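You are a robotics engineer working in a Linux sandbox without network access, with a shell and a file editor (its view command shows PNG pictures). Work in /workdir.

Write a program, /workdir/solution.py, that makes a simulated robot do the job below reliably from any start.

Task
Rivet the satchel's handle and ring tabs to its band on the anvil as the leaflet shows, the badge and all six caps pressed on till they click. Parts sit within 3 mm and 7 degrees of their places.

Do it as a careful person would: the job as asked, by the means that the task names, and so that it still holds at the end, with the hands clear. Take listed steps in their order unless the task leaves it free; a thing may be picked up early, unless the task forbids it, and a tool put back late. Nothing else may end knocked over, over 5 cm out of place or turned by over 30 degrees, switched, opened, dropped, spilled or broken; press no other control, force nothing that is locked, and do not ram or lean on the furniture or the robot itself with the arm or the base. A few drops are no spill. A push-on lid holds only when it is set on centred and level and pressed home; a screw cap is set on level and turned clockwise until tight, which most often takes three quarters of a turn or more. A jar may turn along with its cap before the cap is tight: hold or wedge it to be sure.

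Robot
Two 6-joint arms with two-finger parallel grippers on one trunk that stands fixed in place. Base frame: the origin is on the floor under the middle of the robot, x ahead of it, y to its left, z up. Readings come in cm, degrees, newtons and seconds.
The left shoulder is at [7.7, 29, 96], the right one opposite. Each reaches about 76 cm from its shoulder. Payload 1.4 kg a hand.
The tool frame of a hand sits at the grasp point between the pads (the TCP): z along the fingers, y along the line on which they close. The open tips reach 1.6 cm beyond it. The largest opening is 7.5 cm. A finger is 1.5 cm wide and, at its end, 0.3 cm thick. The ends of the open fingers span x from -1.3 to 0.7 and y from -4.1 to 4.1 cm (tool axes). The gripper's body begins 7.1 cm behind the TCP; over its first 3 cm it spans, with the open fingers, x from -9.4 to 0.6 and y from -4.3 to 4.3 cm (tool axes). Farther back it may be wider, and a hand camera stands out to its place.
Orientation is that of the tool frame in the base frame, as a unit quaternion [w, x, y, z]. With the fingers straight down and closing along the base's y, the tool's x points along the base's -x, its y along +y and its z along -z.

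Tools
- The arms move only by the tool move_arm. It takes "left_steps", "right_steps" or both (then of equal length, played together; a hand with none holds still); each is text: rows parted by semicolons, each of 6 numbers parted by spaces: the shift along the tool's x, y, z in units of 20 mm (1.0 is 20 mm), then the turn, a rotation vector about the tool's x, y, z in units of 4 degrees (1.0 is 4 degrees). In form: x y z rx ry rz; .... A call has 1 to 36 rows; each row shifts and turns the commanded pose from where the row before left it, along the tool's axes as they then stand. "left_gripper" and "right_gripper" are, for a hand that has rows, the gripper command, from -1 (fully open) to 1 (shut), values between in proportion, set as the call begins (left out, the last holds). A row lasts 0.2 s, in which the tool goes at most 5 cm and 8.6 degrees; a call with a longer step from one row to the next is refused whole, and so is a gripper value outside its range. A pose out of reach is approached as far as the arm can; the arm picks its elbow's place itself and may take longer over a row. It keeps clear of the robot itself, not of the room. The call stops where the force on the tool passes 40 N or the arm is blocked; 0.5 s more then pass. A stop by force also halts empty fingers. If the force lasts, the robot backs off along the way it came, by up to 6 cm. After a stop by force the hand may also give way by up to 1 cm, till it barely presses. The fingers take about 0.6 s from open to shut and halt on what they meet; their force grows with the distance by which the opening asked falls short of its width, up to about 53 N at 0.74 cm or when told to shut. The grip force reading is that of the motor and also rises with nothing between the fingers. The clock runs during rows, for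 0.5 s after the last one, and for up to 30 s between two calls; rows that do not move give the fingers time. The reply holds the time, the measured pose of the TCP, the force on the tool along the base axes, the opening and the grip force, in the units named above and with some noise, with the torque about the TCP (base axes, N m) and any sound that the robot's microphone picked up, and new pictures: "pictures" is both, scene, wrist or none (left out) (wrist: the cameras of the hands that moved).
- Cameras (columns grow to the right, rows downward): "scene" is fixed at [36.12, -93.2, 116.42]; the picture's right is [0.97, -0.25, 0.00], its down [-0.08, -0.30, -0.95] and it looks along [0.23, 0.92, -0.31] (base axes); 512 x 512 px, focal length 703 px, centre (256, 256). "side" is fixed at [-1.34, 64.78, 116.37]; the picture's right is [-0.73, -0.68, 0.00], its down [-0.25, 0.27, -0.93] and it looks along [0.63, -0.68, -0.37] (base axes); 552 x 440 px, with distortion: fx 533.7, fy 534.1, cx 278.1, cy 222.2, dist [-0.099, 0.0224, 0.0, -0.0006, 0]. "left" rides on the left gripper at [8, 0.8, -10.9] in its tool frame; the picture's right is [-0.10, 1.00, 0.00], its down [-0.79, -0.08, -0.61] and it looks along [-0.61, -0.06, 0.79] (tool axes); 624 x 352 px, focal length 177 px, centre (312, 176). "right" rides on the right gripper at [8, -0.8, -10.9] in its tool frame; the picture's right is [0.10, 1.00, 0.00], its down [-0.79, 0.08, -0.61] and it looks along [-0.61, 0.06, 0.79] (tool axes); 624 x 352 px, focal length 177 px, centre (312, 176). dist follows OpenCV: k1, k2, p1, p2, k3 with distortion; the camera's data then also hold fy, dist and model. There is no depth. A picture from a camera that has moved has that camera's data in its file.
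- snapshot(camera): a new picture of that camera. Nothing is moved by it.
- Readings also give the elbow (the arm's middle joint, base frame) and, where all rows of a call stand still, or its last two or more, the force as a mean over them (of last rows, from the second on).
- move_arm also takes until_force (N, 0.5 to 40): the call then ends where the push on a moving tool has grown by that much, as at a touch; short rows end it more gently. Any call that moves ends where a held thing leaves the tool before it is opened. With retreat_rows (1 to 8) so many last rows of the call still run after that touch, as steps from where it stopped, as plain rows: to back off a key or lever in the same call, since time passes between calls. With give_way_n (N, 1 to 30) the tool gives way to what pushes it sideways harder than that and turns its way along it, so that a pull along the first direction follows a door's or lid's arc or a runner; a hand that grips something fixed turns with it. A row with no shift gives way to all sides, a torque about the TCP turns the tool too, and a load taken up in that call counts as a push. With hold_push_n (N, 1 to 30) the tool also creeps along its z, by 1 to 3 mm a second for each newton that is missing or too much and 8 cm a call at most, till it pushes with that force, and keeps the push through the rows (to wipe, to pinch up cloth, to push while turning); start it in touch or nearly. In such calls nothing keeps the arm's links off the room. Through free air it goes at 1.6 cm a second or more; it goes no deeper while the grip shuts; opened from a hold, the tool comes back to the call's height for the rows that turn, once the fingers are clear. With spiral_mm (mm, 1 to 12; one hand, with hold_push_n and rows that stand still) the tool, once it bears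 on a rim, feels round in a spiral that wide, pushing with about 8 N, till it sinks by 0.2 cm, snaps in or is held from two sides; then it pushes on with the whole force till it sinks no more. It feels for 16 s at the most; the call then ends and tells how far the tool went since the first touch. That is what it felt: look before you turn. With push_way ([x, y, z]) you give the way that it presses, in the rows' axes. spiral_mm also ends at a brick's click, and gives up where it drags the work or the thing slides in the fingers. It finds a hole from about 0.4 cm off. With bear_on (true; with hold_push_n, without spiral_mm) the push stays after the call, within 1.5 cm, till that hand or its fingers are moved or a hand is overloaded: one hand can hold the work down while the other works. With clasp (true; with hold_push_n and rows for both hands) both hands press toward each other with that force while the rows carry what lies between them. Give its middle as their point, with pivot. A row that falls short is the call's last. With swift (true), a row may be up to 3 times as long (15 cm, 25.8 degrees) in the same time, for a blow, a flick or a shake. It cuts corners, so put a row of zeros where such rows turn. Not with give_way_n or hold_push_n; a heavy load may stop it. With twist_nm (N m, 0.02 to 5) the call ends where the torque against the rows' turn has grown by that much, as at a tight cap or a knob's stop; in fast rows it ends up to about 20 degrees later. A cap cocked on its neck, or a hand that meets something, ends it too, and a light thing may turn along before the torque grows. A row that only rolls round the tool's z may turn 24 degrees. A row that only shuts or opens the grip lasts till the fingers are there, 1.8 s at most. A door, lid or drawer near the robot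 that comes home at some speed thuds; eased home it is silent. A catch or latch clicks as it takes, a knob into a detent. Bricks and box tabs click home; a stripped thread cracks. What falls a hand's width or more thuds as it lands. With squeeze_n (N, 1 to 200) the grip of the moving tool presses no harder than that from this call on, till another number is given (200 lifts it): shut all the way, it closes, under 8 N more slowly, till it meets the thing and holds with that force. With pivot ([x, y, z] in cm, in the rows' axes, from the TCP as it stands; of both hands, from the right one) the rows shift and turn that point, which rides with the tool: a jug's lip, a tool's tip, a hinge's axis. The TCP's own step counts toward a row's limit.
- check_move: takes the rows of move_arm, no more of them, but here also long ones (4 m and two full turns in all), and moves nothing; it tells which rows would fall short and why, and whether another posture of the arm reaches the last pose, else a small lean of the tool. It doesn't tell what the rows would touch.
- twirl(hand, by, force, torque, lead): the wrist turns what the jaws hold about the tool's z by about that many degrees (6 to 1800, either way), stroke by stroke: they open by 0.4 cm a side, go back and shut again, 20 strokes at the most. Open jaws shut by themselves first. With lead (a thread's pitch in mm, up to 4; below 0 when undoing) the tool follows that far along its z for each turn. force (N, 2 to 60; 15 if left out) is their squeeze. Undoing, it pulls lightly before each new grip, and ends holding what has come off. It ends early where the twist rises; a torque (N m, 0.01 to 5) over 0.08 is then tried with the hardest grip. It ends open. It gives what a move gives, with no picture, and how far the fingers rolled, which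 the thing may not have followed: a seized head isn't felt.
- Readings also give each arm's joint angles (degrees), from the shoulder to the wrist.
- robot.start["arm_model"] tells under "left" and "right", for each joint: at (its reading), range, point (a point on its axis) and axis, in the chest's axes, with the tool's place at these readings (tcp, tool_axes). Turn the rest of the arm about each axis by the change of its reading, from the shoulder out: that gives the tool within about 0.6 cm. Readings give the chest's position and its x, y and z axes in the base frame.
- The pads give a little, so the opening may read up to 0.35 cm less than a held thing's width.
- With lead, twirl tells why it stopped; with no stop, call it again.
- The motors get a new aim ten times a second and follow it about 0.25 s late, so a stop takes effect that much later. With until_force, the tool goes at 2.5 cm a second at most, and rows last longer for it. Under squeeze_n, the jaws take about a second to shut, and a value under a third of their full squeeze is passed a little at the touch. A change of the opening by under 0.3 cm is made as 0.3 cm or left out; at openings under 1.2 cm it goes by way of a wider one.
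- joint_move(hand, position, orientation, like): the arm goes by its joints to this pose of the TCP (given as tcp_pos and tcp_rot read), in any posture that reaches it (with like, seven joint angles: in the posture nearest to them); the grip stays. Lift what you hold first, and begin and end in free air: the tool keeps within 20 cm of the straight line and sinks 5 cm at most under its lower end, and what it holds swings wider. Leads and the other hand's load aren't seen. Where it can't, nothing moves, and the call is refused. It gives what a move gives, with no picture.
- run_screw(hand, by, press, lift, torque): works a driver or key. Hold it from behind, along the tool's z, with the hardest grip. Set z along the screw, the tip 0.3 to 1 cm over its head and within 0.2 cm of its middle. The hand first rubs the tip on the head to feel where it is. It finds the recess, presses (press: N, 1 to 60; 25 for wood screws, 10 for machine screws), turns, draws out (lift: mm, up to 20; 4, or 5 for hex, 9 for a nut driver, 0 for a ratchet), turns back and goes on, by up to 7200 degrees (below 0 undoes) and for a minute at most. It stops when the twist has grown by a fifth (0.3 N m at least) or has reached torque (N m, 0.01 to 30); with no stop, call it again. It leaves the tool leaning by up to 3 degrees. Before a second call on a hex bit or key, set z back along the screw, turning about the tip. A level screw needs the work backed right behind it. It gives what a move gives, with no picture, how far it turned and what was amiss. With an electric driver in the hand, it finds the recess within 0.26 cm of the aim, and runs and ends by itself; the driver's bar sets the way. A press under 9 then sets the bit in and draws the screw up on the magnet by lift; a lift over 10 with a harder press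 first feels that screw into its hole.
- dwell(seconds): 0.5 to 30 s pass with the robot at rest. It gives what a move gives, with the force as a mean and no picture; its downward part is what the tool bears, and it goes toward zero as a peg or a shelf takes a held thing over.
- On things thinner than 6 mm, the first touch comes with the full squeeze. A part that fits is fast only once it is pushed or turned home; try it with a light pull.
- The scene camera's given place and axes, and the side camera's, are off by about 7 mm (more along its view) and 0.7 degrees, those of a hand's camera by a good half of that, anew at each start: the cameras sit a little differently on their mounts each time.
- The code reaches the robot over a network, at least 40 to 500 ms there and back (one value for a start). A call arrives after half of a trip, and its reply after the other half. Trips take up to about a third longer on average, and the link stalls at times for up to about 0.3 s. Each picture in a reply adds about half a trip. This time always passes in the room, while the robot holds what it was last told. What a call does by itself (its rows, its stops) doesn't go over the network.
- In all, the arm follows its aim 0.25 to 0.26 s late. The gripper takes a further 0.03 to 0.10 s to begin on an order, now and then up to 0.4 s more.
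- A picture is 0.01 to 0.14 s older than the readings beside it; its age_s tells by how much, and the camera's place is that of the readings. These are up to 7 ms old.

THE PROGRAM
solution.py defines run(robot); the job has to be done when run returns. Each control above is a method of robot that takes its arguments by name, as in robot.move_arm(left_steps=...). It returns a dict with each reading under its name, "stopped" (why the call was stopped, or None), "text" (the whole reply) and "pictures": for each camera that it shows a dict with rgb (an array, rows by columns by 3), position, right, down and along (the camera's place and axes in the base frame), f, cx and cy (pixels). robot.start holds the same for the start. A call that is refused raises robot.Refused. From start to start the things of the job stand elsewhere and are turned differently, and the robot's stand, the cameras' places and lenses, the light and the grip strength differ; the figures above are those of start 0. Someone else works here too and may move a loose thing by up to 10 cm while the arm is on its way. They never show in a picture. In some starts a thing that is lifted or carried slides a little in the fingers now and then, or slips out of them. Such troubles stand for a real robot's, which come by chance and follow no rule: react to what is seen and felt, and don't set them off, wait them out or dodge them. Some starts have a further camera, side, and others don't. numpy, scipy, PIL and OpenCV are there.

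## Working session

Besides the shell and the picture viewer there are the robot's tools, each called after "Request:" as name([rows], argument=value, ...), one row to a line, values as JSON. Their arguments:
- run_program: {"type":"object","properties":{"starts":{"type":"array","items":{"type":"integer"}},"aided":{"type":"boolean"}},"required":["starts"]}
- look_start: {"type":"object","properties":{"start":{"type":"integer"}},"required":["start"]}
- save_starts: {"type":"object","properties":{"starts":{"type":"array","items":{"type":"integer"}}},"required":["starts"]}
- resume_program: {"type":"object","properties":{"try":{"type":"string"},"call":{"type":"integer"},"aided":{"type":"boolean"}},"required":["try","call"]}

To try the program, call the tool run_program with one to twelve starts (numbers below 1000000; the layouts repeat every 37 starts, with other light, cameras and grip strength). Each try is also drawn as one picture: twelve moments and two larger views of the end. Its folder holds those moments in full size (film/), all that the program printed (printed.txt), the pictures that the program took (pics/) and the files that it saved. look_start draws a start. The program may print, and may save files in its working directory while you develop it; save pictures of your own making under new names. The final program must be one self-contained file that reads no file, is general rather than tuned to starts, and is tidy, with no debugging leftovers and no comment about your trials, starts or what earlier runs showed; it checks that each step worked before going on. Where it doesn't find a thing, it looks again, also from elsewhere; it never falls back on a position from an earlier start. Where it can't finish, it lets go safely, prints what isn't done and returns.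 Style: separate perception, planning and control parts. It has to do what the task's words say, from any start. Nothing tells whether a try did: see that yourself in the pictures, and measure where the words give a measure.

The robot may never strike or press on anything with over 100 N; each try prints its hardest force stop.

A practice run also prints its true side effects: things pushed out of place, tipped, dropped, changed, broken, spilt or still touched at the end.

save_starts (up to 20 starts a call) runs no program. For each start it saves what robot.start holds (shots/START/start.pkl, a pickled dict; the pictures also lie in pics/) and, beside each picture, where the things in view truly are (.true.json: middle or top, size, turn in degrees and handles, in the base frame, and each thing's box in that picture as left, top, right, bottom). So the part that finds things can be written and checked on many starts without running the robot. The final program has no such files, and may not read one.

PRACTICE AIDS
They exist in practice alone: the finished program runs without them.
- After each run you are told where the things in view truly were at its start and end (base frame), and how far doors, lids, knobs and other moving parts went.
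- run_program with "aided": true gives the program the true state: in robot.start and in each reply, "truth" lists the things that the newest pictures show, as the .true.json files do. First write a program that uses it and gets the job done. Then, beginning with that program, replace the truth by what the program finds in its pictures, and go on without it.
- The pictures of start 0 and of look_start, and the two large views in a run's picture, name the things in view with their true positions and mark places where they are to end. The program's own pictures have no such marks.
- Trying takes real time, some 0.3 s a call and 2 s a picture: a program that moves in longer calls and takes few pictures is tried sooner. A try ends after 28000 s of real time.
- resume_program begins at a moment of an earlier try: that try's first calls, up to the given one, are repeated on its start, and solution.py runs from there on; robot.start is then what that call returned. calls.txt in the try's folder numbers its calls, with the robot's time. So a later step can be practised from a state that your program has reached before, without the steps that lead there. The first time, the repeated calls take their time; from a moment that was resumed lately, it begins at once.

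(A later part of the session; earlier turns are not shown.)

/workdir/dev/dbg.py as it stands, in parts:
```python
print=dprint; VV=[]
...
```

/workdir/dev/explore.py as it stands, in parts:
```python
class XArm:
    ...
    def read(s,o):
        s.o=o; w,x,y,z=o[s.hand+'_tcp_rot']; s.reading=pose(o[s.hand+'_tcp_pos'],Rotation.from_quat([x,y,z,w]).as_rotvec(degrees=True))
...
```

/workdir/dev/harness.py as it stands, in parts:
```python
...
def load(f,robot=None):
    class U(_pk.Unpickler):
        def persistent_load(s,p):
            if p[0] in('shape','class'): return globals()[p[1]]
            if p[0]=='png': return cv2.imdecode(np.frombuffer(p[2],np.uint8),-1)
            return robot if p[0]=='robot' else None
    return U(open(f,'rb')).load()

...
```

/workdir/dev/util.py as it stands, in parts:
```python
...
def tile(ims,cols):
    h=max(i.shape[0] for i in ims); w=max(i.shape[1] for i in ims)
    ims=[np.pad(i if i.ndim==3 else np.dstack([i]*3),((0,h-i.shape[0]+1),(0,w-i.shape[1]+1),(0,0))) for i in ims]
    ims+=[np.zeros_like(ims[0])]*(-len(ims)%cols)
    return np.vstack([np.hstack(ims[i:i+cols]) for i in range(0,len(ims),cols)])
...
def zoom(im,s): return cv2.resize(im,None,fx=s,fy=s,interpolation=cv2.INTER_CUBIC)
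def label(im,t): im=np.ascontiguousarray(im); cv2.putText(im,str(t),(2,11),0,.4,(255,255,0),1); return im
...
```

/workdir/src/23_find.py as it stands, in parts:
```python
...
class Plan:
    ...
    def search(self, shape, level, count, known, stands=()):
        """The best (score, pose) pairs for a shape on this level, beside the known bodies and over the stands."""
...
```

```bash
cd /workdir && awk '/^## 430 /,/^## 443 /' runs/062_start250/log.txt | grep -v -e chest -e elbow -e torque -e "mean force" -e "allow a turn" -e right_ | cut -c1-200; ls runs/062_start250/v | awk '$1>"0420" && $1<"0452"' | tr '\n' ' '; cat > tmp/a1.py <<'E'
exec(open('/workdir/dev/off.py').read())
ims=[]
for f in sorted(glob.glob('/workdir/runs/062_start250/v/*.pkl')):
  n=int(f[-8:-4])
  if 424<n<450:
    S=load(f); v=S['v']
    ims.append(label(zoom(v.raw,1).copy(),str(n)))
cv2.imwrite('tmp/a.png',tile(ims[:8],2)[...,::-1])
E
python3 tmp/a1.py; grep -n "gripper" src/2*.py; sed -n '/^PLAN ring tab at 12.1/,/TROUBLE/p' runs/062_start250/dev.txt | head -20
```

```text
## 430 move_arm {} 
time_s: 1449.2
left_tcp_pos: [45.38, 4.43, 77.81]
left_tcp_rot: [0.005, 0.637, 0.771, -0.025]
left_ft_force: [-0.3, -1.0, -0.3]
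left_grip_width: 2.93
left_grasp_force: 28.8
left_joint angles: [35.7, 62.6, 0.0, 55.2, 61.7, 87.1, -43.5]
## 431 move_arm {} 
time_s: 1457.4
left_tcp_pos: [52.79, 12.79, 81.97]
left_tcp_rot: [0.026, -0.699, 0.713, 0.046]
left_ft_force: [0.1, 0.3, 0.7]
left_grip_width: 2.93
left_grasp_force: 29.1
left_joint angles: [17.1, 60.1, 0.0, 50.1, 73.1, 95.1, 106.1]
## 432 move_arm {'pictures': 'wrist'} 
time_s: 1458.7
left_tcp_pos: [52.79, 12.79, 81.97]
left_tcp_rot: [0.026, -0.699, 0.713, 0.046]
left_ft_force: [0.1, 0.3, 0.1]
left_grip_width: 2.93
left_grasp_force: 29.0
left_joint angles: [17.1, 60.1, 0.0, 50.1, 73.1, 95.1, 106.1]
## 433 move_arm {} 
time_s: 1461.3
left_tcp_pos: [52.38, 12.86, 80.55]
left_tcp_rot: [0.024, -0.699, 0.713, 0.049]
left_ft_force: [0.4, 0.3, -0.3]
left_grip_width: 2.93
left_grasp_force: 28.9
left_joint angles: [17.1, 59.9, 0.0, 53.7, 70.0, 95.1, 106.2]
## 434 move_arm {} 
time_s: 1463.0
left_tcp_pos: [52.46, 12.84, 80.48]
left_tcp_rot: [0.025, -0.699, 0.713, 0.048]
left_ft_force: [-0.6, 0.6, 0.2]
left_grip_width: 2.93
left_grasp_force: 29.2
left_joint angles: [17.1, 60.1, 0.0, 53.6, 69.9, 95.1, 106.2]
## 435 move_arm {'pictures': 'wrist'} 
time_s: 1464.5
left_tcp_pos: [52.53, 12.82, 80.09]
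left_tcp_rot: [0.025, -0.7, 0.712, 0.048]
left_ft_force: [0.4, 0.7, -0.3]
left_grip_width: 2.93
left_grasp_force: 28.3
left_joint angles: [17.1, 60.4, 0.0, 53.8, 69.2, 95.1, 106.2]
## 436 move_arm {} 
time_s: 1467.3
left_tcp_pos: [52.42, 12.87, 79.71]
left_tcp_rot: [0.024, -0.701, 0.711, 0.049]
left_ft_force: [0.0, -0.2, -0.2]
left_grip_width: 2.93
left_grasp_force: 28.8
left_joint angles: [17.1, 60.3, 0.0, 54.9, 68.3, 95.1, 106.5]
## 437 move_arm {'pictures': 'wrist'} 
time_s: 1471.1
left_tcp_pos: [52.34, 12.9, 78.57]
left_tcp_rot: [0.023, -0.702, 0.71, 0.05]
left_ft_force: [0.0, -0.1, 0.5]
left_grip_width: 2.93
left_grasp_force: 28.5
left_joint angles: [17.1, 61.2, 0.0, 55.9, 66.7, 95.0, 106.5]
## 438 move_arm {} 
time_s: 1473.9
left_tcp_pos: [52.76, 12.82, 78.84]
left_tcp_rot: [0.026, -0.702, 0.71, 0.045]
left_ft_force: [-0.5, 1.2, -0.6]
left_grip_width: 2.93
left_grasp_force: 28.6
left_joint angles: [17.0, 61.4, 0.0, 54.8, 66.9, 95.0, 106.5]
heard: pop
## 439 move_arm {} 
time_s: 1475.7
left_tcp_pos: [53.02, 12.75, 79.12]
left_tcp_rot: [0.027, -0.702, 0.71, 0.041]
left_ft_force: [-0.5, 0.4, 0.3]
left_grip_width: 2.93
left_grasp_force: 28.9
left_joint angles: [17.0, 61.5, 0.0, 53.9, 67.3, 95.0, 106.5]
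## 440 move_arm {'squeeze_n': 200, 'left_gripper': -0.021333333333333426} 
time_s: 1477.7
left_tcp_pos: [53.1, 12.75, 79.2]
left_tcp_rot: [0.027, -0.702, 0.71, 0.041]
left_ft_force: [-0.8, 1.1, 0.1]
left_grip_width: 3.82
left_grasp_force: 0.1
left_joint angles: [17.0, 61.6, 0.0, 53.6, 67.5, 95.0, 106.5]
## 441 move_arm {} 
time_s: 1480.5
left_tcp_pos: [52.92, 12.8, 81.69]
left_tcp_rot: [0.025, -0.702, 0.71, 0.046]
left_ft_force: [0.6, 0.1, -0.7]
left_grip_width: 3.82
left_grasp_force: 0.1
left_joint angles: [17.0, 60.5, 0.0, 49.8, 72.9, 95.0, 106.5]
## 442 check_move {} 
every row is in reach
## 443 move_arm {} 
0421.pkl 0429.pkl 0432.pkl 0435.pkl 0437.pkl 0444.pkl 0446.pkl 0448.pkl 0451.pkl src/20_camera.py:112:        self.clear = self.beside_gripper() * ~self.eye.ledge_hides(self.camera[:3, 3], spots)
src/20_camera.py:143:    def beside_gripper(self, margin=2):
src/21_shapes.py:92:            hand = Body(gripper(round(view.opening, 1), False), view.fingers)
src/22_parts.py:66:def gripper(opening, with_camera=True):
src/22_parts.py:67:    """The gripper in the tool frame."""
src/22_parts.py:69:    return Shape("gripper", [Piece(corners) for corners in finger_solids(opening) + [body]] + CAMERA.pieces * with_camera)
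src/22_parts.py:73:    """A gripper with the room between its fingers counted as part of it."""
src/22_parts.py:80:LOOKING_HAND = filled(gripper(LOOKING))
PLAN ring tab at 12.1 cm f ring tab [44.5  5.3 74. ]->[52.3 10.7 77.1] left cost 6.3 tilt 5->5 az -78->90 at [1.9 0.  0.5]
 seen [ 0.02  0.01 -0.01 -0.   -0.   -0.19] [0.97] None
  belies 91 0.97
 at grasp err [ 0.01  0.02 -0.05  0.12  0.37  0.15] [-1.45  1.22  0.4 ]
 shut w 2.93 of 3.00 []
  in hand [-0.02 -0.01  0.   -0.57 -0.   -0.19] w 2.93 None
  belies 93 0.91
  in hand [0.89] [ 0.   -0.    0.02 -0.09  0.02  0.  ] w 2.93 None
  in hand [0.74, 0.74, 0.61, 0.71] [ 0.    0.    0.01 -0.2  -0.13 -0.  ] w 2.93 None
  in hand [0.8] [-0.   -0.01  0.01  0.04  0.06 -0.  ] w 2.93 None
   dab [-0.17  0.07 -0.9 ] seen [-0.12  0.1  -0.89  0.06  0.15  0.41] h 77.02 [-0.6  0.5  0.6]
    ends [-0.11  0.05 -0.9  -0.11  0.05 -0.9 ]
  DABS ring tab left [-0.11  0.05 -0.9 ] 1
    HEARD heard: pop call 438
 RESULT ring tab at 12.1 cm f q 0.13 [ 0.2  -0.22  0.82 -1.48  0.24  3.34] None call 448
TROUBLE a ring tab is not where it should be call 448
PLAN ring tab at 12.1 cm f ring tab [44.4 42.4 74. ]->[52.3 10.7 77.1] left cost 1.9 tilt 20->20 az 113->-0 at [ 1.6 -0.1  1.7]
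 seen [-0.78 -0.86 -0.   -0.   -0.   -1.82] [0.15, 0.32, 0.3, 0.3] None
  belies 72 0.29
TROUBLE a ring tab is not where it should be call 530
```

View /workdir/tmp/a.png

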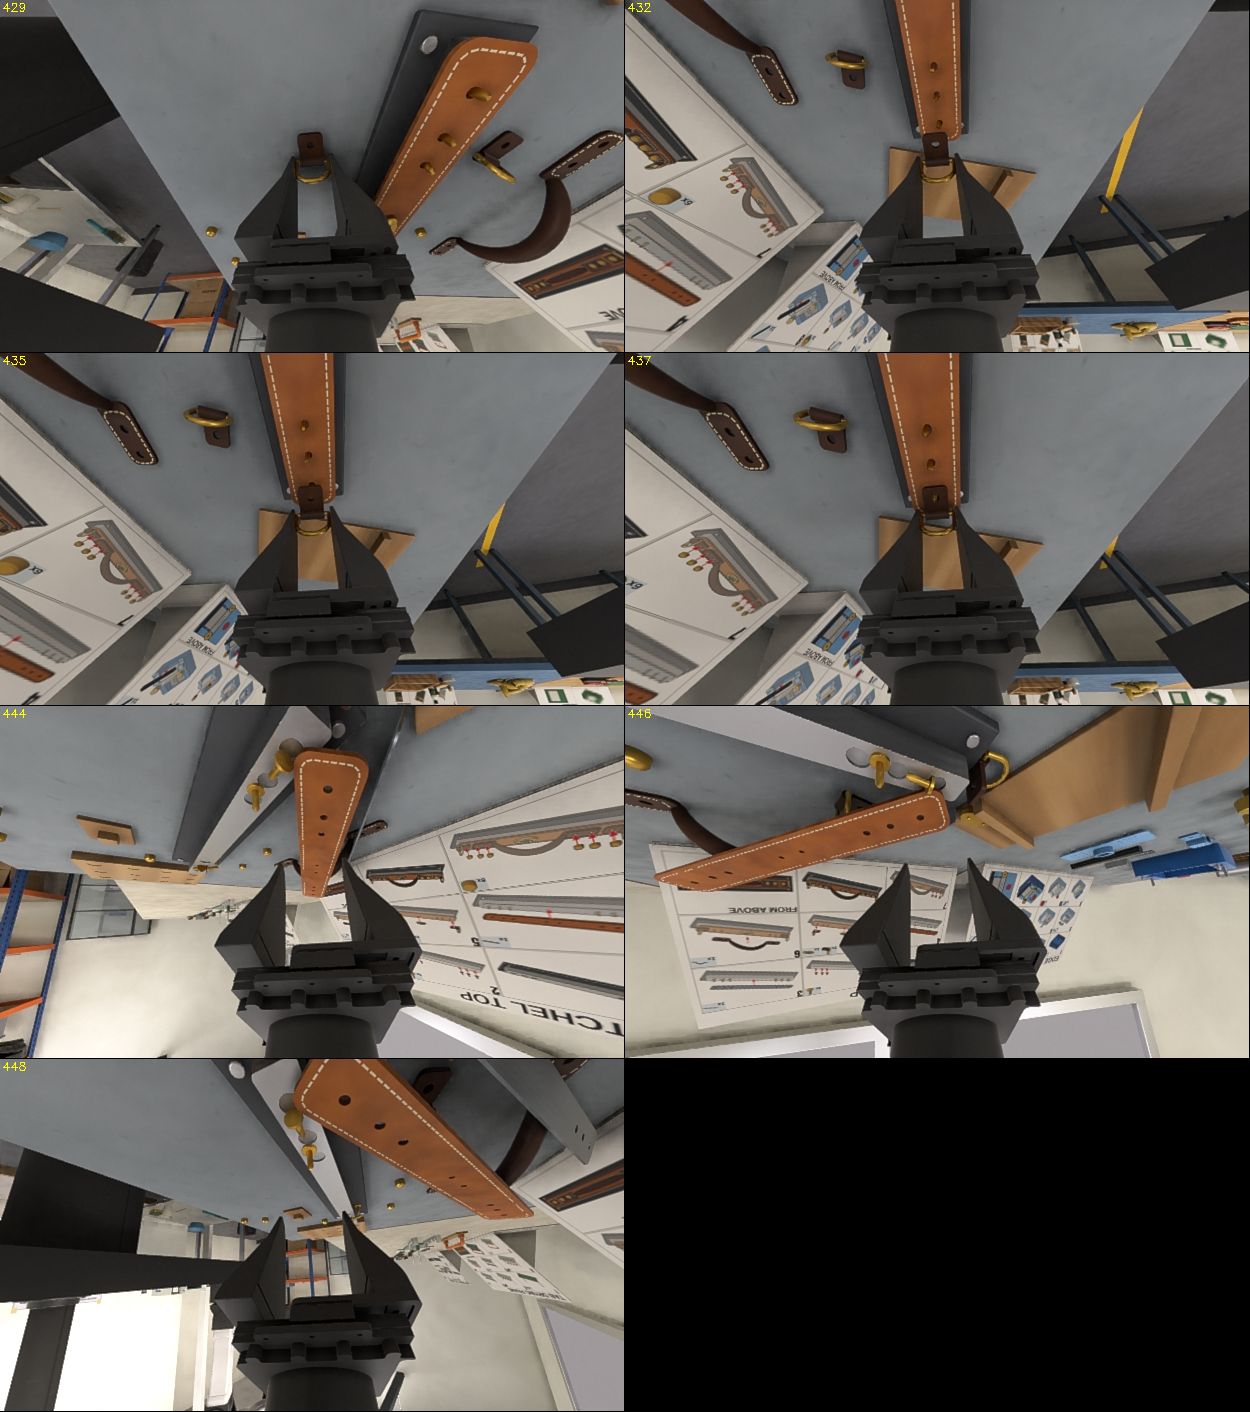

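```bash
cd /workdir && cat dev/harness.py | head -70; sed -n 1,80p src/22_parts.py; grep -n "def loadlog" -A12 dev/util.py
```

```text
# ---- dev harness ----
import pickle as _pk, os as _os, time as _time, traceback as _tb, glob as _glob
np.set_printoptions(precision=2,suppress=True,linewidth=200)
LIMIT=1400
class Recorder:
    cut=0
    def __init__(s, robot, n0=0):
        s.r = robot; s.start = robot.start; s.Refused = robot.Refused; s.n=n0
    def __getattr__(s, name):
        if name.startswith('__'): raise AttributeError(name)
        f = getattr(s.r, name)
        def call(**k):
            s.n+=1
            if not s.cut and (s.n==LIMIT or _time.time()-T0>5400): s.cut=1; raise RuntimeError('call limit')
            o = f(**k)
            with open('log.txt','a') as g: _b.print('##',s.n,name,{a:b for a,b in k.items() if 'steps' not in a},'\n'+o['text'],file=g)
            for l in o['text'].split('\n'):
                if l.startswith('heard'): print('    HEARD',l,'call',s.n)
            return o
        return call
def _shapes(): return {k:v for k,v in globals().items() if isinstance(v,Shape) and k.isupper()}
class _P(_pk.Pickler):
    def persistent_id(s,o):
        if isinstance(o,Shape):
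            for k,v in _shapes().items():
                if v is o: return ('shape',k)
        if isinstance(o,type) and globals().get(o.__name__) is o and o.__module__==Eye.__module__: return ('class',o.__name__)
        if isinstance(o,Recorder): return ('robot',)
        if isinstance(o,np.ndarray) and o.shape[:2]==(352,624):
            if o.dtype!=np.uint8: return ('none',)
            return ('png',id(o),cv2.imencode('.png',o)[1].tobytes())
        if isinstance(o,np.ndarray) and o.size>300000: return ('none',)
def dump(obj,f): _P(open(f,'wb')).dump(obj)
def load(f,robot=None):
    class U(_pk.Unpickler):
        def persistent_load(s,p):
            if p[0] in('shape','class'): return globals()[p[1]]
            if p[0]=='png': return cv2.imdecode(np.frombuffer(p[2],np.uint8),-1)
            return robot if p[0]=='robot' else None
    return U(open(f,'rb')).load()

def resume(robot,f):
    robot=Recorder(robot); S=load('/workdir/runs/'+f,robot); robot.n=S['n']; return robot,S
def reaching(arm,place,tilt,roll=0): return pointing(place,heading(np.asarray(place)-arm.kinematics.base),tilt)@pose(turn=roll*Z)
def tips(F,x=0.0,h=0.0): return F@pose((-x,0,-(FINGER_END-h)))
def said(a): return [l for l in a.reply['text'].split('\n') if not l.startswith(('left','right','chest','time','stops so')) or 'reach' in l]
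import builtins as _b
def dprint(*a,**k):
    with open('dev.txt','a') as f: _b.print(*a,file=f,**k)

def keep(view,hands):
    VV[:]=[view]; _os.makedirs('v',exist_ok=True)
    dump(dict(v=view,sc=hands.scene,held=hands.held,truth=hands.arm.reply.get('truth')),'v/%04d.pkl'%hands.arm.robot.n)
cv2.setNumThreads(1)


# The things of the job, each with its origin in the middle of its underside.
POST_PLACES = np.array([-12.1, -9.6, -7.5, 7.5, 9.6, 12.1])  # along the anvil
ANVIL_PLATE, ANVIL_TOP, BLOCK_TOP, RACK_TOP, STAND_TOP = 0.8, 2.6, 1.2, 2.0, 1.4
DIMPLE_DEPTH, POST_HEAD, POST_LENGTH, PIN_LENGTH = 0.2, 0.15, 1.55, 0.3
STRIP_THICKNESS, BAND_THICKNESS, FOOT_THICKNESS = 0.15, 0.3, 0.35
RING = 1.58  # from a tab's hole, which is its origin, to its ring

ANVIL = Shape("anvil", [
    Piece(prism(rectangle(14.87, 3.19, 0.1), 0, 0.6), DARK),
    Piece(prism(rectangle(14.09, 1.12), 0.6, 2.5)),
    Piece(prism(rectangle(14.09, 1.12, 0.15), 2.5), LIGHT, solid=False),
    *(Piece(prism(circle(0.36, x, y), 0.9), LIGHT, solid=False) for x in (-13.6, 13.6) for y in (-2.2, 2.2))])
BLOCK = Shape("rivet block", [Piece(prism(rectangle(6, 8, 0.2), 0, BLOCK_TOP), RED)])
RACK = Shape("rack", [
    Piece(prism(rectangle(8.9, 6.5), 0, 0.55), RED),
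    *(Piece(prism(rectangle(0.45, 6.2) + (x, 0), 0.55, RACK_TOP), ANY) for x in (-5.55, 5.55))])
STAND = Shape("badge stand", [
    Piece(prism(rectangle(2.41, 1.81), 0, 0.37), RED), Piece(prism(rectangle(0.6, 0.5), 0.37, STAND_TOP))])
STRIP = Shape("strip", [
    Piece(prism(rectangle(13.4, 1.39, 0.6), 0, STRIP_THICKNESS), ANY),
    *holes(POST_PLACES, 0.285, STRIP_THICKNESS, ANY)])
BAND = Shape("band", [
    Piece(prism(rectangle(14.2, 2.03, 1.05), 0, BAND_THICKNESS), TAN),
    *holes(POST_PLACES, 0.28, BAND_THICKNESS, DARK), *holes((-1.1, 1.1), 0.2, BAND_THICKNESS, DARK)])
BADGE = Shape("badge", [
    Piece(np.vstack([prism(circle(1, count=24) * (1.98, 0.89), 0, 0.38), prism(circle(1, count=24) * (1.7, 0.7), 0.55)])),
    Piece(prism(circle(1, count=4) * (1.33, 0.525), 0.56), DARK, solid=False),
    *(Piece(prism(circle(0.12, x, count=6), -PIN_LENGTH, 0)) for x in (-1.1, 1.1))])
# The badge's brass mirrors the band, so that its outline is of use only where nothing better shows.
OUTLINED_BADGE = Shape("badge", [Piece(BADGE.pieces[0].corners, GOLD), *BADGE.pieces[1:]])
POST = Shape("post", [
    Piece(turned((0.53, 0), (0.53, POST_HEAD)), GOLD),
    Piece(turned((0.18, 0.05), (0.18, 1.36), (0.11, POST_LENGTH)), GOLD)])
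CAP = Shape("cap", [Piece(turned((0.57, 0), (0.57, 0.65), (0.48, 0.8), (0.3, 0.89), (0.05, 0.93)), GOLD)])
ROUND, SMALL = (POST, CAP), (POST, CAP, BADGE)


def handle_pieces():
    run = np.linspace(-1, 1, 15)
    swell = np.cos(run * np.pi / 2)
    path = np.c_[6.26 * run + 0.49 * np.sin(run * np.pi), 4.46 * swell]
    feet = [Piece(prism(rectangle(2.49, 1.17, 0.6) + (x, 0), 0, FOOT_THICKNESS), BROWN) for x in (-8.09, 8.09)]
    return [*feet, *holes(POST_PLACES[1:5], 0.28, FOOT_THICKNESS, ANY), *tube(path, 0.475 + 0.385 * swell, BROWN)]


def tab_pieces():
    bow = np.radians(np.linspace(0, 180, 9))
    path = np.vstack([(1.33, 0.41), np.c_[1.33 * np.cos(bow), 1.53 + 1.3 * np.sin(bow)], (-1.33, 0.41)])
    ring = [Piece(apply(pose(RING * X, 90 * Z), piece.corners), GOLD) for piece in tube(path, [0.17] * 11, GOLD)]
    roll = Piece(apply(pose((RING, 0, 0.43), 90 * X), prism(circle(0.43), -1, 1)), BROWN)
    plate = Piece(prism(rectangle(1.26, 1.0, 0.4) + (0.34, 0), 0, FOOT_THICKNESS), BROWN)
    return [plate, *holes([0], 0.28, FOOT_THICKNESS, ANY), roll, *ring]


TALL = HANDLE, TAB = Shape("handle", handle_pieces()), Shape("ring tab", tab_pieces())


# The hand's camera with its bracket, in the tool frame.
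CAMERA = Shape("camera", [Piece([(x, y, z) for y in (-2, 2) for x, z in (
    (1, -10.4), (8.9, -10.2), (10.4, -12.1), (8.5, -13.6), (1, -13.6))])])


@functools.cache
def gripper(opening, with_camera=True):
    """The gripper in the tool frame."""
    body = list(itertools.product((-9.4, 1.0), (-4.6, 4.6), (-7.1, -16)))
    return Shape("gripper", [Piece(corners) for corners in finger_solids(opening) + [body]] + CAMERA.pieces * with_camera)


def filled(hand):
    """A gripper with the room between its fingers counted as part of it."""
    *fingers, body, camera = hand.pieces
    return Shape(hand.name, [Piece(np.vstack([a.corners, b.corners])) for a, b in zip(fingers[::2], fingers[1::2])]
                 + [body, camera])


LOOKING = 5.0  # the opening of a hand that only looks
LOOKING_HAND = filled(gripper(LOOKING))
3:def loadlog(run):
4-    L=pickle.load(open(run+'/log.pkl','rb'))
5-    for n,k,o in L:
6-        for p in o.get('pictures',{}).values(): p['rgb']=cv2.imdecode(p['rgb'],1)
7-    return L
8-def tile(ims,cols):
9-    h=max(i.shape[0] for i in ims); w=max(i.shape[1] for i in ims)
10-    ims=[np.pad(i if i.ndim==3 else np.dstack([i]*3),((0,h-i.shape[0]+1),(0,w-i.shape[1]+1),(0,0))) for i in ims]
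11-    ims+=[np.zeros_like(ims[0])]*(-len(ims)%cols)
12-    return np.vstack([np.hstack(ims[i:i+cols]) for i in range(0,len(ims),cols)])
13-def out(im,f='tmp/a.png'): cv2.imwrite('/workdir/'+f,im[...,::-1] if im.ndim==3 else im)
14-def u8(a,lo=0,hi=1): return np.clip((a-lo)/(hi-lo)*255,0,255).astype(np.uint8)
15-def zoom(im,s): return cv2.resize(im,None,fx=s,fy=s,interpolation=cv2.INTER_CUBIC)
```

```bash
cd /workdir && cat > tmp/a3.py <<'E'
import re,glob,numpy as np,sys
np.set_printoptions(precision=2,suppress=True,linewidth=200)
def calls(run):
    out={}
    for blk in open(run+'/log.txt').read().split('## ')[1:]:
        n=int(blk.split()[0]); d={'head':blk.split('\n')[0]}
        for l in blk.split('\n')[1:]:
            if ': [' in l:
                k,v=l.split(': ',1)
                try: d[k]=np.array(eval(v))
                except: pass
            elif 'grip_width' in l: k,v=l.split(': '); d[k]=float(v)
            elif l.startswith('heard'): d['heard']=l
        out[n]=d
    return out
name=sys.argv[1]
for run in sorted(glob.glob('runs/05[6-9]_*')+glob.glob('runs/06*')):
    try: C=calls(run); T=open(run+'/dev.txt').read().split('\n')
    except Exception as e: continue
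    plan=None
    for i,l in enumerate(T):
        if l.startswith('PLAN '+name): plan=l
        if l.startswith('  DABS '+name) and plan:
            res=next((x for x in T[i:] if x.startswith(' RESULT') or x.startswith('TROUBLE')),None)
            if not res or 'call' not in res: continue
            n=int(res.split('call')[-1]); hand=l.split('[')[0].split()[-1]
            k=next(k for k in range(n,0,-1) if "'squeeze_n': 200" in C[k]['head'])
            P=[C[j][hand+'_tcp_pos'] for j in range(k-3,k+2)]
            w=C[k-3][hand+'_grip_width']
            print(run[5:],hand[0],'w%.1f'%w,re.search(r'tilt \S+ az \S+',plan).group(0),l.split('[')[1].split(']')[0],'|',P[1]-P[0],P[2]-P[1],P[3]-P[2],re.search(r'q \S+',res).group(0) if 'q ' in res else res[:30],[C[j].get('heard') for j in range(k-3,k+2) if 'heard' in C[j]])
E
python3 tmp/a3.py "ring tab" | cut -c1-190
```

```text
057_start116 l w0.3 tilt 20->20 az 77->-0 -0.12  0.06 -0.77 | [ 0.3  -0.08  0.2 ] [ 0.12 -0.08  0.4 ] [ 0.03 -0.03  0.  ] q 0.83 []
057_start116 l w0.3 tilt 24->25 az 5->-0 -0.33  0.07 -0.82 | [ 0.21 -0.08 -0.04] [-0.04  0.05  0.01] [0.02 0.06 0.08] q 0.82 []
057_start116 r w2.9 tilt 40->40 az -5->90 -0.02 -0.44 -0.88 | [0.02 0.21 0.02] [ 0.06 -0.16  0.02] [-0.1   0.   -0.01] q 0.88 []
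057_start143 l w2.9 tilt 0->0 az -86->90 -0.06  0.06 -0.76 | [ 0.11 -0.01 -0.03] [-0.03  0.04  0.  ] [ 0.08 -0.04  0.11] q 0.83 []
057_start143 l w0.3 tilt 50->50 az -59->0 -0.29  0.03 -0.7  | [ 0.21 -0.08 -0.03] [0.09 0.1  0.04] [-0.13  0.08 -0.15] q 0.83 []
057_start144 l w2.9 tilt 10->10 az 54->-90 -0.1   0.09 -0.84 | [ 0.1  -0.07 -0.08] [-0.03 -0.02 -0.02] [ 0.   -0.01  0.  ] q 0.76 []
057_start144 r w0.3 tilt 5->5 az -17->0  0.12  0.07 -0.32 | [-0.03  0.01  0.  ] [-0.05  0.    0.05] [-0.07 -0.07 -0.08] q 0.78 []
060_start159 r w0.3 tilt 53->53 az 36->0 -0.2  -0.11 -0.54 | [0.28 0.3  0.25] [0.12 0.24 0.68] [ 0.04  0.03 -0.02] q 0.79 []
060_start162 l w0.3 tilt 10->10 az 29->-0 -0.16  0.13 -0.66 | [ 0.14 -0.09 -0.32] [0.04 0.05 0.05] [-0.01 -0.01  0.04] q 0.81 []
060_start162 r w0.3 tilt 25->25 az -31->-0 -0.08 -0.09 -0.93 | [ 0.09  0.12 -0.02] [ 0.08 -0.09  0.  ] [ 0.   -0.01 -0.03] q 0.76 []
060_start182 l w0.3 tilt 25->25 az -27->0 -0.13  0.06 -0.79 | [ 0.17 -0.12 -0.1 ] [-0.02 -0.13  0.06] [ 0.02 -0.02  0.06] q 0.75 []
060_start182 r w0.3 tilt 5->5 az 6->0 -0.14 -0.05 -0.64 | [ 0.07  0.04 -0.18] [-0.05 -0.02  0.01] [ 0.01 -0.02 -0.01] q 0.81 []
061_start188 l w0.3 tilt 5->5 az 74->0 -0.26  0.03 -0.84 | [0.21 0.01 0.01] [-0.02  0.05  0.04] [ 0.02 -0.03  0.08] q 0.80 []
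061_start188 r w0.3 tilt 15->15 az 128->0 -0.13 -0.07 -0.66 | [0.29 0.18 0.  ] [0.05 0.01 0.22] [-0.01  0.05  0.08] q 0.82 []
061_start196 r w0.3 tilt 53->53 az 37->0 -0.22 -0.01 -0.65 | [0.11 0.01 0.11] [-0.14  0.05  0.01] [ 0.    0.04 -0.05] q 0.80 []
061_start196 r w0.3 tilt 10->10 az -45->0 -0.18 -0.07 -0.79 | [0.24 0.15 0.02] [0.05 0.04 0.23] [0.07 0.05 0.06] q 0.81 []
061_start199 l w0.3 tilt 10->10 az 42->-0  0.03  0.01 -0.85 | [ 0.01  0.03 -0.23] [0. 0. 0.] [0.   0.03 0.  ] q 0.79 []
061_start199 r w0.3 tilt 25->25 az -30->-0 -0.09 -0.05 -0.68 | [ 0.1   0.   -0.34] [0. 0. 0.] [ 0.   -0.01 -0.01] q 0.80 []
061_start200 l w0.3 tilt 5->5 az -53->-0 -0.14  0.02 -0.65 | [ 0.23  0.   -0.16] [ 0.01 -0.08  0.12] [0. 0. 0.] q 0.80 []
061_start200 r w0.3 tilt 15->15 az 90->-0 -0.12 -0.03 -0.81 | [ 0.22 -0.04 -0.15] [ 0.05 -0.03  0.02] [0.   0.   0.01] q 0.83 []
061_start206 l w0.3 tilt 50->50 az -34->-0 -0.28  0.08 -0.81 | [ 0.15 -0.07  0.01] [ 0.    0.02 -0.03] [-0.02  0.   -0.01] q 0.66 []
061_start206 r w0.3 tilt 0->0 az 27->-0 -0.08 -0.08 -0.67 | [ 0.03  0.1  -0.23] [-0.03 -0.05  0.  ] [0. 0. 0.] q 0.75 []
061_start207 r w0.3 tilt 40->40 az 45->0 -0.28 -0.05 -0.8  | [0.24 0.06 0.03] [-0.05  0.02  0.01] [-0.08 -0.09 -0.02] q 0.75 []
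061_start208 l w0.3 tilt 30->30 az -110->-0 -0.05  0.05 -0.59 | [ 0.16 -0.06 -0.21] [-0.02 -0.04  0.05] [-0.03 -0.01 -0.01] q 0.81 []
061_start208 r w0.3 tilt 30->30 az -24->-0 -0.25 -0.15 -0.62 | [ 0.24  0.03 -0.01] [-0.06  0.04  0.05] [-0.01 -0.04 -0.02] q 0.79 []
061_start210 l w0.3 tilt 50->50 az -90->-45  0.08 -0.11 -0.77 | [ 0.11 -0.06  0.15] [0.05 0.   0.06] [-0.12  0.12 -0.07] q 0.92 []
061_start210 l w0.3 tilt 40->40 az -58->-45 -0.26  0.06 -0.76 | [ 0.17 -0.08  0.  ] [-0.08 -0.14 -0.01] [-0.12  0.15 -0.18] q 0.75 []
061_start213 l w2.9 tilt 5->5 az -79->90 -0.1   0.07 -0.88 | [ 0.21 -0.13  0.01] [0.02 0.02 0.08] [ 0.1   0.02 -0.02] q 0.78 []
061_start213 r w0.3 tilt 15->15 az -45->-0 -0.2  -0.09 -0.61 | [ 0.35  0.15 -0.03] [0.02 0.01 0.25] [0.09 0.04 0.2 ] q 0.85 []
061_start214 l w0.4 tilt 0->0 az 3->0 -0.1   0.06 -0.61 | [ 0.04 -0.05 -0.08] [-0.03  0.01  0.08] [ 0.   -0.03  0.06] q 0.80 []
061_start214 l w2.9 tilt 25->25 az 121->-90 -0.09  0.14 -0.96 | [ 0.14 -0.25  0.06] [ 0.07 -0.04  0.15] [ 0.04  0.   -0.05] q 0.77 []
061_start215 l w0.3 tilt 5->5 az -80->-0 -0.02  0.07 -0.8  | [ 0.05 -0.05 -0.08] [-0.01  0.04  0.01] [-0.05  0.   -0.05] q 0.83 []
061_start215 r w0.3 tilt 15->15 az 63->-0 -0.2  -0.07 -0.86 | [ 0.25  0.07 -0.04] [0.01 0.04 0.14] [0.11 0.03 0.05] q 0.76 []
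061_start216 l w0.3 tilt 45->45 az -4->0 -0.33  0.06 -0.94 | [-0.47 -0.01 -0.1 ] [-0.01  0.18 -0.03] [0.03 0.1  0.  ] q 0.85 []
061_start216 r w0.3 tilt 35->35 az 75->0 -0.03 -0.04 -0.82 | [ 0.04  0.04 -0.01] [ 0.01 -0.07  0.07] [-0.1  -0.09 -0.27] q 0.83 []
062_start222 l w0.3 tilt 30->30 az 6->-0 -0.15  0.1  -0.87 | [ 0.2  -0.03  0.04] [ 0.03 -0.02  0.13] [ 0.02 -0.01  0.  ] q 0.79 []
062_start222 r w2.9 tilt 25->25 az 20->90 -0.07 -0.15 -0.75 | [0.14 0.14 0.09] [-0.08 -0.08  0.05] [ 0.02  0.03 -0.04] q 0.81 []
062_start223 l w2.9 tilt 5->5 az 37->-90 -0.08  0.14 -0.83 | [ 0.12 -0.11 -0.11] [ 0.02  0.04 -0.03] [-0.01  0.03 -0.01] q 0.81 []
062_start223 l w0.3 tilt 15->15 az -95->0 -0.36 -0.07 -0.72 | [ 0.25 -0.04  0.04] [-0.08 -0.08  0.1 ] [ 0.09 -0.04  0.04] q 0.80 []
062_start224 l w0.3 tilt 10->10 az 82->-0 -0.16  0.02 -0.75 | [ 0.18 -0.06 -0.15] [-0.03 -0.05  0.03] [0.05 0.02 0.03] q 0.82 []
062_start224 l w0.3 tilt 25->25 az -66->-0 -0.16  0.05 -0.9  | [ 0.28 -0.05  0.04] [0.03 0.   0.02] [ 0.02 -0.02  0.01] q 0.77 []
062_start227 l w0.3 tilt 20->20 az 76->-0 -0.14  0.08 -0.97 | [ 0.11 -0.06  0.02] [-0.03  0.01  0.01] [ 0.   -0.01  0.01] q 0.82 []
062_start227 r w2.9 tilt 40->40 az -5->90 -0.24  0.   -0.25 | [0.23 0.17 0.06] [-0.07 -0.04  0.05] [-0.01 -0.05 -0.01] q 0.19 []
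062_start228 l w0.3 tilt 5->5 az -135->-0 -0.21  0.14 -0.69 | [ 0.08 -0.07 -0.14] [-0.1   0.03  0.03] [ 0.03 -0.03  0.04] q 0.80 []
062_start228 l w0.3 tilt 10->10 az -23->-0 -0.14  0.07 -0.68 | [ 0.12 -0.04 -0.01] [-0.14 -0.06  0.02] [ 0.08 -0.03  0.09] q 0.74 []
062_start230 l w0.3 tilt 5->5 az 11->1 -0.08  0.06 -0.7  | [ 0.08 -0.02 -0.15] [-0.04 -0.02 -0.02] [-0.1   0.01  0.08] q 0.81 []
062_start230 l w0.3 tilt 10->10 az 47->1 -0.22 -0.1  -0.75 | [0.1  0.01 0.02] [-0.07 -0.06  0.  ] [-0.04 -0.01  0.01] q 0.77 []
062_start232 l w0.3 tilt 5->5 az 9->-0 -0.1   0.07 -0.81 | [ 0.07 -0.09 -0.18] [-0.01  0.01  0.  ] [ 0.02  0.03 -0.01] q 0.76 []
062_start232 r w0.3 tilt 5->5 az -41->-0 -0.11 -0.05 -0.81 | [ 0.05  0.08 -0.12] [ 0.   -0.03  0.  ] [-0.05 -0.05  0.05] q 0.78 []
062_start236 l w0.3 tilt 10->10 az 42->-0  0.06 -0.   -0.89 | [ 0.02 -0.04 -0.19] [-0.01  0.01  0.07] [-0.01  0.01  0.04] q 0.86 []
062_start236 r w0.3 tilt 25->25 az -31->-0 -0.02 -0.04 -0.73 | [ 0.1   0.05 -0.03] [-0.03 -0.03  0.17] [-0.04  0.01 -0.17] q 0.80 []
062_start238 l w0.3 tilt 5->5 az -120->-1 -0.15  0.11 -0.75 | [ 0.12  0.   -0.13] [0.   0.   0.01] [ 0.   -0.01  0.  ] q 0.80 []
062_start238 r w0.3 tilt 5->5 az 30->-1 -0.23 -0.15 -0.64 | [ 0.07  0.11 -0.05] [ 0.01 -0.03  0.09] [0.01 0.04 0.02] q 0.74 []
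062_start244 r w0.3 tilt 40->40 az 46->0 -0.21 -0.07 -0.78 | [0.26 0.07 0.06] [-0.14  0.1  -0.06] [ 0.06  0.1  -0.05] q 0.73 []
062_start244 l w0.3 tilt 45->45 az -61->0 -0.18 -0.01 -0.8  | [ 0.13 -0.08  0.04] [-0.05  0.    0.01] [-0.07  0.06 -0.11] q 0.76 []
062_start250 l w2.9 tilt 5->5 az -78->90 -0.11  0.05 -0.9  | [ 0.42 -0.08  0.27] [ 0.26 -0.07  0.28] [0.08 0.   0.08] q 0.13 ['heard: pop']
062_start254 l w2.9 tilt 0->0 az -86->90 -0.01  0.1  -0.83 | [ 0.12 -0.13  0.01] [-0.01  0.1   0.02] [0.01 0.03 0.  ] q 0.78 []
062_start254 l w0.3 tilt 50->50 az -59->0 -0.1   0.05 -0.83 | [ 0.15 -0.01  0.04] [ 0.05  0.03 -0.01] [ 0.    0.01 -0.02] q 0.76 []
```

```bash
cd /workdir && for d in runs/05* runs/06*; do if grep -q "^LOST" $d/dev.txt 2>/dev/null; then echo "$d: $(grep '^LOST' $d/dev.txt | cut -c1-60 | tr '\n' ';') => $(grep -h '^Stopped' $d/dev.txt $d/printed.txt | head -1)"; fi; done; ls runs | wc -l; for d in runs/04* ; do if grep -q "^LOST" $d/dev.txt 2>/dev/null; then echo "$d: $(grep '^LOST' $d/dev.txt | cut -c1-60 | tr '\n' ';') => $(grep -h '^Stopped' $d/dev.txt $d/printed.txt | head -1)"; fi; done; grep -v -e "^  cand" -e "^   dab" -e "^    ends" -e "^    tried"  runs/062_start228/dev.txt | cut -c1-250 | sed -n '/^PLAN handle/,/STEP DONE the handle/p' | head -50
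```

```text
runs/051_start67: LOST strip 0.0 [37.89 37.87 79.5 ] ['stopped in row 7 (left ;LOST badge 0.0 [31.86  8.97 85.88] [] None; => 
runs/052_start71: LOST post 0.0 [41.78 -5.01 86.05] [] None; => Stopped: a post is not where it should be.
runs/052_start72: LOST post 0.0 [42.38 -9.55 85.77] [] None; => 
runs/052_start73: LOST cap 0.0 [ 60.95 -12.13  76.81] [] None; => Stopped: the cap at 9.6 cm from the anvil's middle does not stay in its place.
runs/053_start110: LOST post 0.0 [ 42.52 -11.23  86.28] [] None;LOST cap 0.0 [51.76 -7.64 88.19] [] None; => 
runs/057_start143: LOST band 0.0 [44.   31.11 85.4 ] [] None; => 
runs/060_start169: LOST strip 0.0 [47.33  3.7  80.41] [] None; => Stopped: the strip has turned between the fingers.
runs/061_start206: LOST post 0.0 [ 29.82 -27.89  86.15] [] None; => 
runs/062_start228: LOST handle 0.0 [57.2  12.87 81.78] ['stopped in row 8 (left;LOST cap 0.0 [33.84 11.59 88.26] [] None; => 
runs/062_start230: LOST cap 0.0 [33.83  2.57 81.11] [] None;LOST post 0.0 [25.21 17.51 86.46] [] None; => 
178
runs/040_start2: LOST strip 0.0 [51.67 26.44 85.53] [] T [52.3, 30.2, 76.3] y; => 
runs/040_start4: LOST badge 0.51 [46.88 -8.04 81.29] [] None; => Stopped: the badge at 0.0 cm from the anvil's middle does not stay in its place.
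runs/045_start3: LOST cap 0.0 [38.32 15.51 81.4 ] [] T [39.6, 15.0, 74.5] y-1; => Stopped: no hand gets at a badge.
runs/045_start6: LOST band 0.0 [40.8  35.72 85.49] [] T [39.5, 38.0, 76.2] y-;LOST cap 0.0 [56.3  -9.82 86.03] [] None; => 
runs/045_start9: LOST cap 0.0 [54.62 12.76 88.13] [] T [47.6, 16.5, 78.0] y-4; => 
runs/046_start42: LOST strip 0.0 [55.52 27.3  80.77] [] T [61.9, 21.9, 76.1] y; => 
runs/046_start68: LOST post 0.0 [45.67 14.2  85.98] [] T [46.6, 13.8, 74.8] y8;LOST post 0.0 [48.11 15.58 85.57] [] T [49.0, 15.4, 74.8] y6; => 
runs/049_start85: LOST post 0.0 [ 51.02 -10.79  81.72] [] T [51.9, -15.9, 74.4; => 
PLAN handle at 0.0 cm from handle [57.  12.6 74. ]->[42.3 14.  77.1] left cost 0.6 tilt 16->16 az -122->-90 at [-0.1 -0.2  3.6]
 seen [ 0.08  0.13  0.01  0.   -0.    0.17] [0.97] None
  belies 191 0.96
 at grasp err [ 0.11 -0.06  0.   -0.22  0.04 -0.29] [ 0.1  -0.06  0.11]
 shut w 1.51 of 1.72 []
  in hand [ 0.01  0.   -0.05  2.56  0.07 -0.46] w 1.51 None
  belies 177 0.94
LOST handle 0.0 [57.2  12.87 81.78] ['stopped in row 8 (left hand): the held thing left the tool; the commanded pose is now the measured one'] None
TROUBLE a handle is not where it should be call 505
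ANVIL [42.3 14.  74. ] 89.9 call 513 cpu 172 mem ['190508', '173068']
STOCK cap(23.6,-5.6,74.1) cap(57.1,-13.6,74.0) cap(26.4,-0.5,74.0) cap(52.5,-7.1,74.0) cap(57.5,-9.5,74.0) cap(34.2,11.6,74.0) handle(56.6,12.8,74.0)
PLAN handle at 0.0 cm from handle [56.6 12.8 74. ]->[42.3 14.  77.1] left cost 0.6 tilt 18->18 az 58->-90 at [ 0.2 -0.2  3.6]
 seen [ 0.03 -0.08 -0.   -0.    0.   -0.05] [0.94] None
  belies 145 0.94
 at grasp err [ 0.01  0.01  0.04  0.06 -0.04  0.19] [ 0.65 -0.12  0.84]
 shut w 1.51 of 1.72 []
  in hand [ 0.    0.03 -0.01 -0.43 -0.01 -0.02] w 1.51 None
  belies 149 0.96
  in hand [0.9] [ 0.01 -0.02  0.    0.2   0.23  0.  ] w 1.51 None
  in hand [0.76] [ 0.02  0.02 -0.   -0.34  0.11 -0.06] w 1.51 None
  in hand [0.7, 0.7, 0.69, 0.7] [-0.08  0.01  0.02 -0.12 -1.31 -0.15] w 1.51 None
  in hand [0.67, 0.67, 0.67, 0.69] [-0.02 -0.03  0.01  0.49  0.27  0.02] w 1.51 None
  DABS handle left [ 0.09 -0.01 -0.68] 2
 RESULT handle at 0.0 cm from q 0.78 [-0.   -0.    0.01  0.12 -0.26 -0.19] None call 542
STEP DONE the handle at 0.0 cm from the anvil's middle call 542 real 1851
```

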